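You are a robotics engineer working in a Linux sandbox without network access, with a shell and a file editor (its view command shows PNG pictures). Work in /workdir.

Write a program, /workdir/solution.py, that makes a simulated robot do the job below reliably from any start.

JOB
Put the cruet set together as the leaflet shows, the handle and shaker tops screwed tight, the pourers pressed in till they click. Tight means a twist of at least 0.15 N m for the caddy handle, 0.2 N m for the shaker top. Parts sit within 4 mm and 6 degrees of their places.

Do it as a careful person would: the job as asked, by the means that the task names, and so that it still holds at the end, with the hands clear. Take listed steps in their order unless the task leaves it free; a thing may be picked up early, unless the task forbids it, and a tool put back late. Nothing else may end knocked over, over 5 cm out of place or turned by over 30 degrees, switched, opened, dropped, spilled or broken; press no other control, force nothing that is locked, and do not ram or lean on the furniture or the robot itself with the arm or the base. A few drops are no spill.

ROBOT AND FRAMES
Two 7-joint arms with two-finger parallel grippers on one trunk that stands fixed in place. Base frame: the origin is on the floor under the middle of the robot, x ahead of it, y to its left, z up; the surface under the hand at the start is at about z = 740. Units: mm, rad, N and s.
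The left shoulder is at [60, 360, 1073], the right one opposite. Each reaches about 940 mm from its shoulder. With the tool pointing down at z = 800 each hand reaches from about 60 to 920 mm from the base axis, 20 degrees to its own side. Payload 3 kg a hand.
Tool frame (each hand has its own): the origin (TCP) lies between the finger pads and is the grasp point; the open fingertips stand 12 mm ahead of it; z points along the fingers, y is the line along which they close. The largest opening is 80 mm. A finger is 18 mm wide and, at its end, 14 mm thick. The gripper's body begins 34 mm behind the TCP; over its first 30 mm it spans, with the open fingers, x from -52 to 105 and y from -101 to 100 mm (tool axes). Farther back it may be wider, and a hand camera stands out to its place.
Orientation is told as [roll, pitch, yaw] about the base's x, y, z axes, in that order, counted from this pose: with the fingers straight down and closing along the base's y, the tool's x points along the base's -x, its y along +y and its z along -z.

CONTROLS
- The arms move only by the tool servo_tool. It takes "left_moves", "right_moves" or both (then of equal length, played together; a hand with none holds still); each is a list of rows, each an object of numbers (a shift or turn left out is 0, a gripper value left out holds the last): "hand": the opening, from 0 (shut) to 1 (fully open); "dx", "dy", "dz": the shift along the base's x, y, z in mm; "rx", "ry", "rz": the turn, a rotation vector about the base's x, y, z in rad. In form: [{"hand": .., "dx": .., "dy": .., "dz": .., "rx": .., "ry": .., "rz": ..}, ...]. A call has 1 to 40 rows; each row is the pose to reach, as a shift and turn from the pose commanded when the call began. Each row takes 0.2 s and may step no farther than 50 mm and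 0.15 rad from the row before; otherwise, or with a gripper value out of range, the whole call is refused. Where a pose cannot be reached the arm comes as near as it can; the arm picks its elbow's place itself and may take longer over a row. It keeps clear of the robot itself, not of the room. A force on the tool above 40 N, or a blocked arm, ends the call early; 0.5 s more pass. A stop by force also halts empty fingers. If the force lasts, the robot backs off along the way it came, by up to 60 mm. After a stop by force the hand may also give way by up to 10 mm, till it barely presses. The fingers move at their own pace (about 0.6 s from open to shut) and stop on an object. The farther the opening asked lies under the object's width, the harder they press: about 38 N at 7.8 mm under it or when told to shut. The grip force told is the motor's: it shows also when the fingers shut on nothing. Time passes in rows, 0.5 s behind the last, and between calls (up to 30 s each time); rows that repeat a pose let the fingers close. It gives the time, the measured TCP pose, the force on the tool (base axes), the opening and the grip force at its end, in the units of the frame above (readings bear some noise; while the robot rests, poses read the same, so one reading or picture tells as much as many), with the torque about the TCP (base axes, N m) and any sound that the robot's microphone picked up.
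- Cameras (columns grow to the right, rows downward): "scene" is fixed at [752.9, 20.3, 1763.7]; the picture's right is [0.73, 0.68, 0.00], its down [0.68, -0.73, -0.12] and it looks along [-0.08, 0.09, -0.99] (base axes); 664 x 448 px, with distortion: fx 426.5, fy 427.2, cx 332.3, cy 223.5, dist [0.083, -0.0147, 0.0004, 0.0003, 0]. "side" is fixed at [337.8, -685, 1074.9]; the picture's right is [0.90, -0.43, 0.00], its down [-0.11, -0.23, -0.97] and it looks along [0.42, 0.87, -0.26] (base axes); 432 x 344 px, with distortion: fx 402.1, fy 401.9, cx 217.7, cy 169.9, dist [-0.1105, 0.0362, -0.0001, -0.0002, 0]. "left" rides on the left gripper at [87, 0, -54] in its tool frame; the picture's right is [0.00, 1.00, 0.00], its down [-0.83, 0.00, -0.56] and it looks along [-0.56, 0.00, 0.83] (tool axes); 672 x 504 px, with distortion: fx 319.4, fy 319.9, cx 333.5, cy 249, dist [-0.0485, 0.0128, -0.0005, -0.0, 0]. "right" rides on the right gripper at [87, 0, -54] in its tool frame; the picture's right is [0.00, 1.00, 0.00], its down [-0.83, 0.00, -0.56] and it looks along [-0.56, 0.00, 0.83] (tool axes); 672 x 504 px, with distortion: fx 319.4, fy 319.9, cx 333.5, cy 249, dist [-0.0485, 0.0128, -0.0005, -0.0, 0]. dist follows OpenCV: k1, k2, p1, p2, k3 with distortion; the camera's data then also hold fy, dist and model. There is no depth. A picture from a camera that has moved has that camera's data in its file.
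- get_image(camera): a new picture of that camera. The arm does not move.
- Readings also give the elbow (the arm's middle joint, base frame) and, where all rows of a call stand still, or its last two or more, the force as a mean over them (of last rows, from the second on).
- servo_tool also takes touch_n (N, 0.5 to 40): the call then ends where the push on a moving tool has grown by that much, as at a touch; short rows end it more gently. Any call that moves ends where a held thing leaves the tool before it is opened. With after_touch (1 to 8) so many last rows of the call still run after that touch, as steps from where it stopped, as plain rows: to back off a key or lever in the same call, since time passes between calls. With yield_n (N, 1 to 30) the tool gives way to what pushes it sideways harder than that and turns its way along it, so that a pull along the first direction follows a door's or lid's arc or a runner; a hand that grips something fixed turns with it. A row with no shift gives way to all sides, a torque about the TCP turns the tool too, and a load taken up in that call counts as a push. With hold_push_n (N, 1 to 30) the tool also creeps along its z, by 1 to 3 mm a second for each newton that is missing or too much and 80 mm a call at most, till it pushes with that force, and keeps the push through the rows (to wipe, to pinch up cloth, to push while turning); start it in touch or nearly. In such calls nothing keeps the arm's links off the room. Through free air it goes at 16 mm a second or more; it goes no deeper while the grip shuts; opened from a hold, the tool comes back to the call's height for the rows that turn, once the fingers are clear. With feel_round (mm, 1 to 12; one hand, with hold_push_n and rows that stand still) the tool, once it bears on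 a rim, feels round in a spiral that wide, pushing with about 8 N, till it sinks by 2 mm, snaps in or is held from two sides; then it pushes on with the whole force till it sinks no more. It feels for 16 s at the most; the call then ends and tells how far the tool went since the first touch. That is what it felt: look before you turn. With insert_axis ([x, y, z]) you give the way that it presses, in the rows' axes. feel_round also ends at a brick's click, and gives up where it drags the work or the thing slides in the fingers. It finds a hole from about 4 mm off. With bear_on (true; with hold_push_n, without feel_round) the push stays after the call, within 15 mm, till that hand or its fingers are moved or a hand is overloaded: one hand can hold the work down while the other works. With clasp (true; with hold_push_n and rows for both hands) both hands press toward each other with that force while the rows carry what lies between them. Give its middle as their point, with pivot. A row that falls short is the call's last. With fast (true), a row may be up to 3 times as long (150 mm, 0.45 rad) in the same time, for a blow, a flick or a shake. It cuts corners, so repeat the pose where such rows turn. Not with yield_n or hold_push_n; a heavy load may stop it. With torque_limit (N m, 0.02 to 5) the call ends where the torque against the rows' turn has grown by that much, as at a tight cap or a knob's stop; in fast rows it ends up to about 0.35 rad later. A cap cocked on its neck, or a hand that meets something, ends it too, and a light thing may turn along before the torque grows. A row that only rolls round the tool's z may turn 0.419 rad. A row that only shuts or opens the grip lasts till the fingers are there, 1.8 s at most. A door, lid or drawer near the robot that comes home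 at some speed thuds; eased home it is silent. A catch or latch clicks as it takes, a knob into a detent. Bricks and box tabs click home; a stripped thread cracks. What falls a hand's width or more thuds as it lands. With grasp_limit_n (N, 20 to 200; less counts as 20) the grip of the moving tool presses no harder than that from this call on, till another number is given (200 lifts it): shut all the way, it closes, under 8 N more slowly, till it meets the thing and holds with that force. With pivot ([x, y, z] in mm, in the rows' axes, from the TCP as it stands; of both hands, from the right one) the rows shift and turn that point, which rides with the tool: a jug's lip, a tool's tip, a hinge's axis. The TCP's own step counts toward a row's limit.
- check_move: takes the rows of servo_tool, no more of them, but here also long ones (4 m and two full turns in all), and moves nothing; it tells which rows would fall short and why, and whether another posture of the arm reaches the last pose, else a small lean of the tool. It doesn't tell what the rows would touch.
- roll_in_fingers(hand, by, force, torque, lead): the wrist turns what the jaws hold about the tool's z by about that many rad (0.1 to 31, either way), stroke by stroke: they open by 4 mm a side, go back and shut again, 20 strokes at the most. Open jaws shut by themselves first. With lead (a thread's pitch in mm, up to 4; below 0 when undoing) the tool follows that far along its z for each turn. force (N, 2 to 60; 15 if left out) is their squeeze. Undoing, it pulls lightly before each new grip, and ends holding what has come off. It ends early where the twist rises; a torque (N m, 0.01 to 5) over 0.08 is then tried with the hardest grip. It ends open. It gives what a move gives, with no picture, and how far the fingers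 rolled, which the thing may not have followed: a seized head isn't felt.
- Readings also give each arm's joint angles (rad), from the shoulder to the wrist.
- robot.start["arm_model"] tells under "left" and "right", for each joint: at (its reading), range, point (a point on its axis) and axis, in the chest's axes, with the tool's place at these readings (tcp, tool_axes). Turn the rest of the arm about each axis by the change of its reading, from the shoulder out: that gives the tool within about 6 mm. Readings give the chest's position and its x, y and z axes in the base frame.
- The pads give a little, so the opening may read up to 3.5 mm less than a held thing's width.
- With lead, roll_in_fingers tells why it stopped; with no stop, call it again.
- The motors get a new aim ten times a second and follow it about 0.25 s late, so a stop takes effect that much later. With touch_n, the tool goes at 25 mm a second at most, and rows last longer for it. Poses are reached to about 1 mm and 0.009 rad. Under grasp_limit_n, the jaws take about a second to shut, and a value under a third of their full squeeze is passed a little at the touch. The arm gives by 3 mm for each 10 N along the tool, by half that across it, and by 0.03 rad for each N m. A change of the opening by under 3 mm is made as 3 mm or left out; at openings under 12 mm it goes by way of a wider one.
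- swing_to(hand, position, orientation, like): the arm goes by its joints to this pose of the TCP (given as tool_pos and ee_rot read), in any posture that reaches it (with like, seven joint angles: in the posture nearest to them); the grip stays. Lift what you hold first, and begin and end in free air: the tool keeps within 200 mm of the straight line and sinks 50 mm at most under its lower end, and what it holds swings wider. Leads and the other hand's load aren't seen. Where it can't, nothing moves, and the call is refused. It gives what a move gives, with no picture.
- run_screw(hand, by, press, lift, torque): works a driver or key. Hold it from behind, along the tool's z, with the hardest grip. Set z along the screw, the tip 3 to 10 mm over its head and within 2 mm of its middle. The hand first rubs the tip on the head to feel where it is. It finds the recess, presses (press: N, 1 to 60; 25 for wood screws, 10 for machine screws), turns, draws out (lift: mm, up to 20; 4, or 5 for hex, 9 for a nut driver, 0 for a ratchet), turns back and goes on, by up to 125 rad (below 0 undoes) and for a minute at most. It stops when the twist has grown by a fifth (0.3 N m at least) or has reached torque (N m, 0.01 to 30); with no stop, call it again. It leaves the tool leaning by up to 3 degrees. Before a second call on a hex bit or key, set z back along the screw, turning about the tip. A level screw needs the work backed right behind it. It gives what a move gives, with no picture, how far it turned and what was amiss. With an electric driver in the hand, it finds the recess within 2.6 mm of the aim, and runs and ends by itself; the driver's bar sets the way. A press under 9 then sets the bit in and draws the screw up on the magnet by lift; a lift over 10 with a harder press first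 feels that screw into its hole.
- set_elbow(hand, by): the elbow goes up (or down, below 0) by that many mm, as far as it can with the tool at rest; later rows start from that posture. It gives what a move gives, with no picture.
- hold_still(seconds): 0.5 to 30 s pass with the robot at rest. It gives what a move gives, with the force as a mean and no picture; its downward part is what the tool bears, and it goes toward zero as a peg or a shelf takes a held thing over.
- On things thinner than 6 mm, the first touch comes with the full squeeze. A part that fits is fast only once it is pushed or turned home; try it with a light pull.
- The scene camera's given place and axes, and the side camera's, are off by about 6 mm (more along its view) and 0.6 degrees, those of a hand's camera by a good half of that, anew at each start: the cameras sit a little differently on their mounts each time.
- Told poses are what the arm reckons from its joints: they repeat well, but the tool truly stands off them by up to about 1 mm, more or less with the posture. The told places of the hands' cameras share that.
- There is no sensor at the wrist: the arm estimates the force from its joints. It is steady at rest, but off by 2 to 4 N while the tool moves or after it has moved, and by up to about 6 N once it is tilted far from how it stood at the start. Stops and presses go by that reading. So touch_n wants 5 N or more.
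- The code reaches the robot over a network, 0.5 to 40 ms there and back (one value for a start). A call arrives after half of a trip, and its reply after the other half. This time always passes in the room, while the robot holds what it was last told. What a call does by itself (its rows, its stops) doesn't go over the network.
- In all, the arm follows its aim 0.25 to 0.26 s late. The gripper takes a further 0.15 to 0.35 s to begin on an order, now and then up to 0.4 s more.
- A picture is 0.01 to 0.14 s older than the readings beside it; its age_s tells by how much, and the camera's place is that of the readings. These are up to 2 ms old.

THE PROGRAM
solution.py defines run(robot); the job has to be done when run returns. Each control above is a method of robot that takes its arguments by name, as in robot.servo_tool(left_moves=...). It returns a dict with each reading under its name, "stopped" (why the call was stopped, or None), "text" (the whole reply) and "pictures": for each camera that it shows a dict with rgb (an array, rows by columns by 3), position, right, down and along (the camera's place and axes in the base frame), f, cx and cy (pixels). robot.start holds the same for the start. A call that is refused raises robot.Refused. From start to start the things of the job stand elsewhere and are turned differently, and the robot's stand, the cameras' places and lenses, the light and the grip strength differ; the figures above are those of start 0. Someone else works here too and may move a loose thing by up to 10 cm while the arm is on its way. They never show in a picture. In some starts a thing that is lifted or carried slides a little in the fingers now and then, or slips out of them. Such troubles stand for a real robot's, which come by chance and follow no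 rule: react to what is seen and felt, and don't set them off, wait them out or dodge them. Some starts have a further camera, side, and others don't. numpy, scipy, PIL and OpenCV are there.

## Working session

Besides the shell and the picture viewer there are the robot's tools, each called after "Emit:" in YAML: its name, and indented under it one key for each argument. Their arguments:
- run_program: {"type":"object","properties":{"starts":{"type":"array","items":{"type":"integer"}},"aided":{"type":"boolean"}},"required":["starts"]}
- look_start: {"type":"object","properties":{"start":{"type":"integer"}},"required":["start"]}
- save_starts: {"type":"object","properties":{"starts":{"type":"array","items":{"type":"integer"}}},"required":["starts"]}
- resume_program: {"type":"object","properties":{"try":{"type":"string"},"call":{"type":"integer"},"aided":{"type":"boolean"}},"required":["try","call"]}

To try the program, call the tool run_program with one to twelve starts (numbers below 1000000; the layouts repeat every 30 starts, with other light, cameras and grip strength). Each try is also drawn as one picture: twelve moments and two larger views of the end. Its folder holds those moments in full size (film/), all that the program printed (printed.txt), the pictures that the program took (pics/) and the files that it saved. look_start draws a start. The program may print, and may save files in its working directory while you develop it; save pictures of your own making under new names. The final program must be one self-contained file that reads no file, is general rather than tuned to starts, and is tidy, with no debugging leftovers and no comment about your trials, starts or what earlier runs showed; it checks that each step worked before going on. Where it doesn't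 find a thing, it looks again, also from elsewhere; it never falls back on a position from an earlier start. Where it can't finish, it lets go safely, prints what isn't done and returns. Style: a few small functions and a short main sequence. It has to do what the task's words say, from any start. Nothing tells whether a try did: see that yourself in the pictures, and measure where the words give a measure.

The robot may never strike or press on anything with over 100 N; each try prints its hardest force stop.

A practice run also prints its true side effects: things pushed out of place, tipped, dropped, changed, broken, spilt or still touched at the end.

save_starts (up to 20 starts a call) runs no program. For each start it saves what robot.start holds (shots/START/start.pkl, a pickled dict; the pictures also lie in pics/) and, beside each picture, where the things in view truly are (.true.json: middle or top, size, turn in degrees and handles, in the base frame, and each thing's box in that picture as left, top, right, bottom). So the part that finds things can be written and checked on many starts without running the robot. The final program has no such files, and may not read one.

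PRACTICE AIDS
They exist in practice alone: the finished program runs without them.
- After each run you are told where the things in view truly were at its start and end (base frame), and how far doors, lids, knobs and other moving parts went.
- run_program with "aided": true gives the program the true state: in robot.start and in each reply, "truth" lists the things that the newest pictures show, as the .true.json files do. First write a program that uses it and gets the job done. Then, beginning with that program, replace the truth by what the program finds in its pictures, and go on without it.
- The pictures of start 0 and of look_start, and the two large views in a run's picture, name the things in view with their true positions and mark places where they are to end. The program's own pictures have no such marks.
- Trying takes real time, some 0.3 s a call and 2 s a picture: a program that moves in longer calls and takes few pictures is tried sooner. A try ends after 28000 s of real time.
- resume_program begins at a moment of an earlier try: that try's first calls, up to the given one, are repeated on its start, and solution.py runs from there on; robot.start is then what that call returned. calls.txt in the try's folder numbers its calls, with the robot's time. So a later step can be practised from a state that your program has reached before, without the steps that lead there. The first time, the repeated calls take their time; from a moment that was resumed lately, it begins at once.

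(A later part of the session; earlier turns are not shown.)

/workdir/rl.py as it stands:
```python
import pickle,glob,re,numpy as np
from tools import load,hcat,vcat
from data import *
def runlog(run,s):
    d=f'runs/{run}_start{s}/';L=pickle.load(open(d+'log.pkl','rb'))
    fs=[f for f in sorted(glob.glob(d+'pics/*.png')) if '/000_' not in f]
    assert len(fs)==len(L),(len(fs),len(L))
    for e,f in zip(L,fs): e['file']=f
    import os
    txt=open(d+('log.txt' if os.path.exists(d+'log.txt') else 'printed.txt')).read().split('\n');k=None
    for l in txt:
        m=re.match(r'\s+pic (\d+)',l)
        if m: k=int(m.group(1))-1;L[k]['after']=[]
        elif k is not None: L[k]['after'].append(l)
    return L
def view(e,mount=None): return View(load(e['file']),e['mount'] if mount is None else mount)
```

View /workdir/start0/pics/000_scene.png

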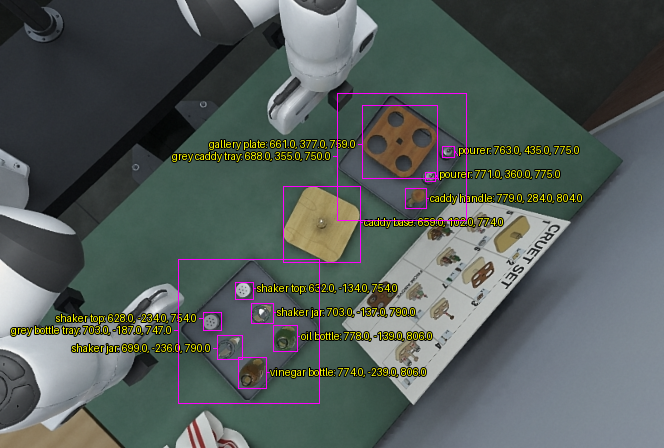

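View /workdir/runs/016_start0/film.png

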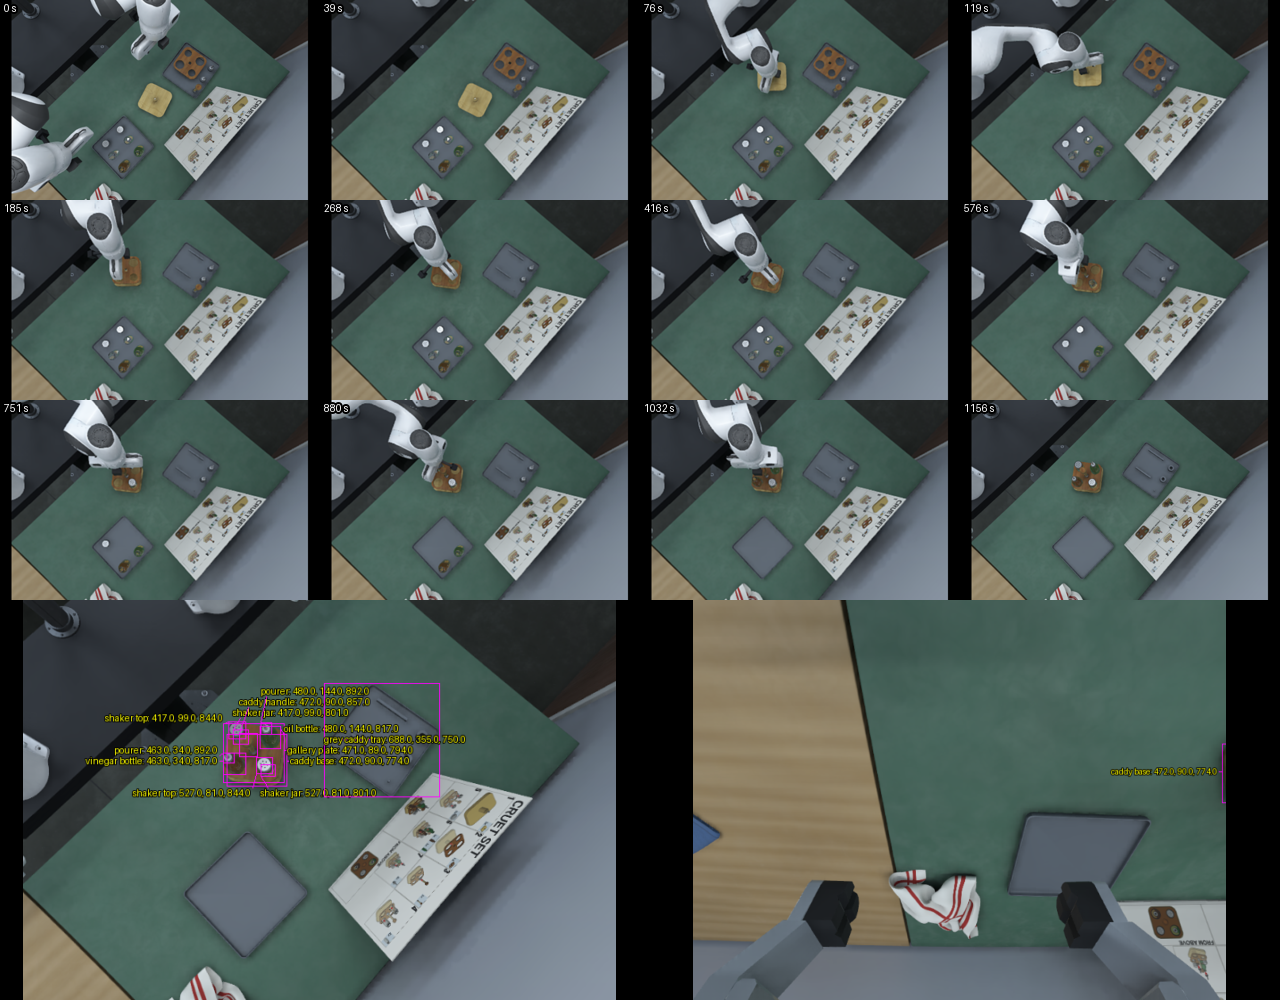

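```bash
cd /workdir && for r in 017 018; do echo == $r; ls runs/${r}_start6; cat runs/${r}_start6/printed.txt | cut -c1-220 | head -50; done; awk '/^def run/{f=1} f' runs/018_start6/solution.py | tail -60
```

```text
== 017
calls.txt
film
film.png
pics
printed.txt
solution.py
20 1.0 turned 0.55 z 850.7 F [-5.8 -7.5 23.5] M 0.19 g 29.2  [] rel 190.0 182.0 jar 24.0
20 1.0 turned 0.56 z 852.1 F [-2.7 -2.1 18.6] M 0.1 g 29.1  [] rel 182.0 181.0 jar 31.0
25 1.0 turned 0.56 z 848.6 F [-2.9 -1.4 21. ] M 0.25 g 29.3  [] rel 182.0 182.0 jar 30.0
25 1.0 turned 0.04 z 852.2 F [-1.7  0.5  0.7] M 0.03 g 29.4  the force on the tool passed  [] rel 181.0 181.0 jar 2.0
30 1.0 turned 0.55 z 846.1 F [-4.4 -4.4 29.2] M 0.35 g 28.9  [] rel 181.0 181.0 jar 25.0
30 1.0 turned 0.50 z 846.2 F [-1.5 -1.2  3. ] M -0.18 g 28.9  the force on the tool passed  [] rel 181.0 181.0 jar 23.0
25 0.3 turned 0.03 z 849.5 F [-0.9  0.6  0. ] M -0.15 g 29.6  the torque grew by the amount [] rel 181.0 181.0 jar 358.0
25 0.35 turned 0.10 z 851.3 F [ 0.  -0.1  0.2] M 0.06 g 28.9  the torque grew by the amount [] rel 181.0 182.0 jar 0.0
25 0.4 turned 0.45 z 848.4 F [-0.5  0.5 -0.8] M 0.12 g 28.7  the torque grew by the amount [] rel 182.0 181.0 jar 12.0
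25 0.45 turned 0.11 z 850.4 F [-1.  -0.3  2.2] M 0.01 g 28.8  the torque grew by the amount [] rel 181.0 181.0 jar 6.0
25 0.5 turned 0.39 z 851.2 F [-1.   0.6  0.8] M 0.05 g 28.8  the torque grew by the amount [] rel 181.0 182.0 jar 18.0
25 0.55 turned 0.54 z 846.4 F [-0.7 -1.8  1.8] M 0.05 g 28.9  the torque grew by the amount [] rel 182.0 181.0 jar 24.0
25 0.3 turned 0.03 z 849.1 F [-1.1  0.4 -0.7] M 0.09 g 28.7  the torque grew by the amount [] rel 181.0 181.0 jar 356.0
25 0.35 turned 0.15 z 850.5 F [-1.2  0.2  0.9] M -0.02 g 27.9  the torque grew by the amount [] rel 181.0 181.0 jar 0.0
25 0.4 turned 0.27 z 848.4 F [-0.3 -1.8 -0.2] M -0.1 g 27.4  the torque grew by the amount [] rel 181.0 181.0 jar 5.0
25 0.45 turned 0.25 z 850.0 F [-1.6 -0.6 -0.1] M -0.02 g 29.4  the torque grew by the amount [] rel 181.0 181.0 jar 7.0
25 0.5 turned 0.29 z 849.4 F [-1.6  0.1  0.3] M -0.02 g 29.1  the torque grew by the amount [] rel 181.0 181.0 jar 12.0
25 0.55 turned 0.29 z 850.9 F [-1.6 -0.6  1.5] M 0.02 g 28.6  the torque grew by the amount [] rel 181.0 181.0 jar 10.0
25 0.3 turned 0.03 z 849.2 F [-0.4 -0.1 -0.3] M 0.04 g 29.1  the torque grew by the amount [] rel 181.0 181.0 jar 359.0
25 0.35 turned 0.05 z 849.4 F [-1.2  0.7  0.2] M 0.01 g 29.0  the torque grew by the amount [] rel 181.0 182.0 jar 358.0
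25 0.4 turned 0.32 z 850.0 F [-2.  -0.8  1.2] M 0.01 g 28.2  the torque grew by the amount [] rel 181.0 181.0 jar 10.0
25 0.45 turned 0.15 z 848.4 F [-1.2  0.6 -0.9] M 0.1 g 29.4  the torque grew by the amount [] rel 181.0 182.0 jar 5.0
25 0.5 turned 0.30 z 850.2 F [-0.7 -0.5  2.1] M 0.03 g 29.5  the torque grew by the amount [] rel 182.0 181.0 jar 17.0
25 0.55 turned 0.55 z 846.1 F [-5.4 -2.6 24.4] M 0.14 g 27.2  [] rel 181.0 181.0 jar 20.0
== 018
calls.txt
film
film.png
pics
printed.txt
solution.py
4 1.0 turned -32 F 3.7 M -0.04  [] rel 190.0 190.0 host -32.0
8 1.0 turned -32 F 7.8 M -0.12  [] rel 190.0 190.0 host -32.0
12 1.0 turned -32 F 12.0 M -0.06  [] rel 190.0 191.0 host -29.0
16 1.0 turned -32 F 13.6 M -0.1  [] rel 191.0 190.0 host -30.0
20 1.0 turned -32 F 17.7 M -0.13  [] rel 190.0 191.0 host -27.0
4 1.0 turned 32 F 2.7 M 0.12  [] rel 191.0 191.0 host 32.0
4 1.0 turned 32 F 1.9 M 0.13  [] rel 190.0 190.0 host 31.0
8 1.0 turned 32 F 8.8 M -0.15  [] rel 191.0 190.0 host 32.0
8 1.0 turned 32 F 7.0 M 0.09  [] rel 191.0 190.0 host 32.0
8 1.0 turned 32 F 9.8 M -0.14  [] rel 190.0 190.0 host 32.0
12 1.0 turned 32 F 9.5 M 0.24  [] rel 190.0 190.0 host 29.0
12 1.0 turned 32 F 13.1 M 0.11  [] rel 190.0 190.0 host 32.0
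16 1.0 turned 32 F 14.5 M 0.12  [] rel 190.0 190.0 host 29.0
16 1.0 turned 32 F 12.7 M 0.17  [] rel 190.0 190.0 host 29.0
20 1.0 turned 32 F 20.9 M 0.18  [] rel 190.0 187.0 host 27.0
20 1.0 turned 32 F 18.5 M 0.22  [] rel 187.0 186.0 host 29.0
8 1.0 turned -32 F 8.2 M -0.24  [] rel 186.0 186.0 host -32.0
12 1.0 turned -32 F 12.5 M -0.12  [] rel 186.0 186.0 host -32.0
16 1.0 turned -32 F 15.3 M -0.1  [] rel 186.0 186.0 host -31.0
20 1.0 turned -32 F 18.2 M -0.17  [] rel 186.0 186.0 host -27.0
15 0.35 turned 2 F -0.2 M 0.18  torque gre [] rel 107.0 101.0 host -7.0
15 0.35 turned 11 F 0.5 M -0.02  torque gre [] rel 101.0 101.0 host -1.0
15 0.45 turned 31 F 12.7 M 0.35  [] rel 101.0 100.0 host 0.0
15 0.45 turned 2 F -0.1 M 0.11  torque gre [] rel 100.0 99.0 host -4.0
15 0.6 turned 22 F 0.4 M 0.12 e torque gr [] rel 100.0 100.0 host -6.0
15 0.6 turned 31 F 11.7 M 0.38  [] rel 100.0 99.0 host 0.0
15 0.8 turned 32 F 14.3 M 0.29  [] rel 99.0 98.0 host 1.0
15 1.0 turned 31 F 12.6 M 0.25  [] rel 98.0 98.0 host 0.0
15 2.0 turned 31 F 10.3 M 0.22  [] rel 98.0 98.0 host 1.0
def run(robot):
    arm = Arm(robot, 'right')
    arm.reply = robot.hold_still(seconds=.5)
    series(robot, arm, ('shaker top', 'shaker jar'), 3.5, 852, 50, [(p, 1.0, -1) for p in (4, 8, 12, 16, 20)] + [(p, 1.0, 1) for p in (4, 4, 8, 8, 8, 12, 12, 16, 16, 20, 20)] + [(p, 1.0, -1) for p in (8, 12, 16, 20)])
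    arm.grip(50)
    arm.travel(arm.over(np.array([497., -15, 945]), 1.5))
    series(robot, arm, ('caddy handle', 'caddy base'), 1.5, 906, 42, [(15, l, 1) for l in (.35, .35, .45, .45, .6, .6, .8, 1.0, 2.0)])
```

```bash
cd /workdir && python3 t12.py 016 0 3 5 6 2>&1 | cut -c1-600; echo; grep -h "set_down" runs/016_start*/printed.txt | cut -c1-110 | awk '{$1=$1};1' | head -70
```

```text
0 handle: 0(0) [9N 171]169(2) [9N 172]338(3) [9N 172]505(5) [9N 171]676(0) [9N 172]849(-1) [9N 172]1022(-1) [9N 172]1191(3) [9N 172]1362(1) [9N 172]1532(2) [9N 171]1703(1) [9N 172]1874(1) [9N 50]1923(0) [15N 172]2096(-1) [15N 87]2184(-2) [15N 1]2187(-4)
0 top of the first j: 0(0) [9N 63]58(5) [9N 63]118(3) [9N 62]179(2) [9N 63]240(2) [9N 63]302(1) [9N 63]364(1) [9N 63]426(1) [9N 63]486(3) [20N 62]539(10) [20N 62]540(61) [20N 36]540(35) [20N 16]540(15)
0 top of the second : 0(0) 179(41) [9N 63]243(0) [9N 63]303(3) [9N 63]363(3) [9N 63]421(5) [9N 37]458(0) [20N 63]517(3) [20N 63]577(1) [20N 63]636(3) [20N 63]697(2) [20N 25]710(10) [20N 19]710(12)
3 handle: 0(0) [9N 172]170(3) [9N 172]341(0) [9N 172]513(1) [9N 172]683(2) [9N 171]852(2) [9N 172]1023(1) [9N 172]1195(0) [9N 171]1369(-3) [9N 172]1537(4) [9N 172]1708(1) [9N 172]1875(4) [9N 171]2048(-1) [9N 117]2163(-2) [15N 16]2172(-1) [15N 21]2177(-1)
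3 top of the first j: 0(0) [9N 63]61(1) [9N 63]123(1) [9N 63]184(2) [9N 63]243(4) [9N 63]305(2) [9N 62]365(2) [9N 63]427(1) [9N 63]489(1) [20N 63]533(18) [20N 23]540(16) [20N 19]540(17)
3 top of the second : 0(0) 181(115) [9N 63]238(6) [9N 63]300(1) [9N 63]361(2) [9N 63]423(2) [9N 63]483(3) [9N 63]544(2) [9N 63]604(3) [9N 63]664(3) [20N 63]708(18) [20N 62]712(58) [20N 37]712(36) [20N 62]715(59) [20N 25]715(25)
5 handle: 0(0) [9N 172]169(3) [9N 172]337(3) [9N 172]507(2) [9N 172]677(2) [9N 172]847(2) [9N 171]1018(1) [9N 172]1187(3) [9N 172]1357(2) [9N 171]1527(1) [9N 171]1698(1) [9N 172]1868(2) [9N 172]2037(2) [9N 142]2181(-2) [15N 4]2182(-3) [15N 3]2184(-3)
5 top of the first j: 0(0) [9N 64]59(4) [9N 62]117(4) [9N 63]180(0) [9N 63]241(2) [9N 63]303(1) [9N 64]365(2) [9N 62]426(1) [9N 63]486(3) [20N 47]533(-1) [20N 25]540(17)
5 top of the second : 0(0) 181(147) [9N 63]243(1) [9N 63]304(2) [9N 63]365(2) [9N 63]427(1) [9N 63]488(2) [9N 63]549(1) [9N 63]611(1) [9N 63]674(0) [20N 62]714(23) [20N 62]715(52) [20N 3]716(1) [20N 5]717(1)
6 handle: 0(0) [9N 171]170(1) [9N 171]342(0) [9N 171]512(2) [9N 172]683(1) [9N 171]853(1) [9N 172]1025(0) [9N 172]1197(0) [9N 171]1367(1) [9N 171]1539(0) [9N 172]1708(2) [9N 171]1880(0) [9N 172]2051(1) [9N 122]2174(-1) [15N 3]2177(-4) [15N 18]2186(-1)
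6 top of the first j: 0(0) [9N 63]55(8) [9N 63]117(1) [9N 63]177(3) [9N 63]238(2) [9N 62]300(1) [9N 28]328(-1) [20N 63]391(1) [20N 42]433(-1) [20N 63]494(1) [20N 63]540(14) [20N 8]540(3)
6 top of the second : 0(0) 176(151) [9N 63]237(2) [9N 63]299(1) [9N 63]360(2) [9N 63]421(2) [9N 63]480(4) [9N 62]541(2) [9N 54]597(-1) [20N 63]659(1) [20N 58]707(10) [20N 6]708(5)

set_down base 83.3 True [-0.26 0.13 -0.3 ]
set_down gallery plate 176.4 True [-0.26 -0.22 0.7 ]
set_down handle 222.4 True [ 0.3 -0.53 0.09]
set_down first jar 509.7 True [0.29 0.73 0.25]
set_down second jar 568.7 True [ 0.4 -0.26 0.27]
set_down top of the first jar 628.9 True [0.04 0.5 1.42]
set_down top of the second jar 793.6 True [0.56 0.57 1.07]
set_down oil bottle 952.6 True [0.12 0.75 0.44]
set_down vinegar bottle 1009.7 True [0.59 0.12 0.13]
set_down pourer of the oil bottle 1075.0 True [ 0.8 0.17 -0.08]
set_down pourer of the vinegar bottle 1139.3 True [ 1. -0.62 1.02]
set_down base 88.3 True [-0.08 0.12 0.99]
set_down gallery plate 180.4 True [ 0.62 -0.76 2.21]
set_down handle 228.5 True [0.82 1.19 0.48]
set_down base 80.5 True [-0.05 -0.09 0.81]
set_down gallery plate 169.7 True [-0.07 -0.38 1.7 ]
set_down handle 218.9 True [ 0.06 -0.48 0.75]
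set_down first jar 557.8 True [-0.32 0.2 2.96]
set_down first jar 567.6 True [ 0.89 -0.16 2.96]
set_down first jar 576.2 True [0.15 0.33 2.86]
set_down first jar 586.9 True [ 0.33 -0.51 1.63]
set_down first jar 656.0 True [0.04 0.11 0.42]
set_down base 79.3 True [0.21 0.04 0.48]
set_down gallery plate 168.6 True [-0.42 -0.47 1.06]
set_down handle 214.9 True [-0.45 -0.31 0.45]
set_down first jar 492.7 True [0.13 0.24 0.34]
set_down second jar 548.9 True [-0.19 -0.03 0.71]
set_down top of the first jar 605.9 True [-0.32 0.34 1.11]
set_down top of the second jar 760.2 True [0.03 0.74 6.88]
set_down top of the second jar 765.0 True [ 0.3 -0.15 1.68]
set_down oil bottle 940.9 True [ 0.57 0.02 -0.2 ]
set_down vinegar bottle 997.4 True [ 0.23 -0. 0.25]
set_down base 80.0 True [-0.09 0.37 0.32]
set_down gallery plate 172.1 True [0.65 0.13 0.9 ]
set_down handle 219.5 True [ 0.56 -0.35 0.66]
set_down first jar 499.9 True [ 0.29 0.89 -0.23]
set_down first jar 628.8 True [ 0.21 0.34 33.96]
set_down first jar 635.0 True [ 0.41 0.2 33.87]
set_down first jar 643.4 True [ 1.36 -0.16 -3.81]
set_down first jar 652.8 True [ 0.35 0.01 -1.49]
set_down base 81.3 True [-0.31 -0.55 0.44]
set_down gallery plate 172.8 True [-0.04 -0.72 1.16]
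set_down handle 221.6 True [ 0.34 -0.21 -0.12]
set_down first jar 524.0 True [-0.19 0.59 0.56]
set_down second jar 582.3 True [ 0.29 -0.04 -3.83]
set_down second jar 591.0 True [ 0.09 -0.33 -3.83]
set_down second jar 599.8 False [ 0. 0.47 -3.94]
set_down second jar 622.0 True [ 0.22 0.6 -0.97]
set_down second jar 671.6 True [ 0.61 -0.71 0.27]
set_down top of the first jar 729.6 True [0.44 0.56 2.32]
set_down top of the second jar 879.9 True [0.62 0.78 1.3 ]
set_down oil bottle 1046.1 True [1.37 0.56 0.46]
set_down vinegar bottle 1105.2 True [-0.59 0.34 0.65]
set_down base 83.4 True [0.28 0.65 0.26]
set_down gallery plate 172.4 True [ 0.26 -1.09 0.85]
set_down handle 221.1 True [0.88 0.35 1.37]
set_down first jar 503.5 True [ 0.27 -0.51 0.63]
set_down second jar 564.4 True [ 0.97 0.31 -0.13]
set_down top of the first jar 623.1 True [ 0.07 -0.05 1.83]
set_down top of the second jar 782.1 True [0.3 0.6 0.68]
set_down oil bottle 928.7 True [ 0.82 -0.22 -0.08]
set_down vinegar bottle 981.7 True [ 0.39 -0.32 0.2 ]
set_down base 83.7 True [-0.17 -0.45 -0.37]
set_down gallery plate 178.0 True [-0.08 -0.24 0.47]
set_down handle 226.4 True [ 0.24 0.32 -0.2 ]
```

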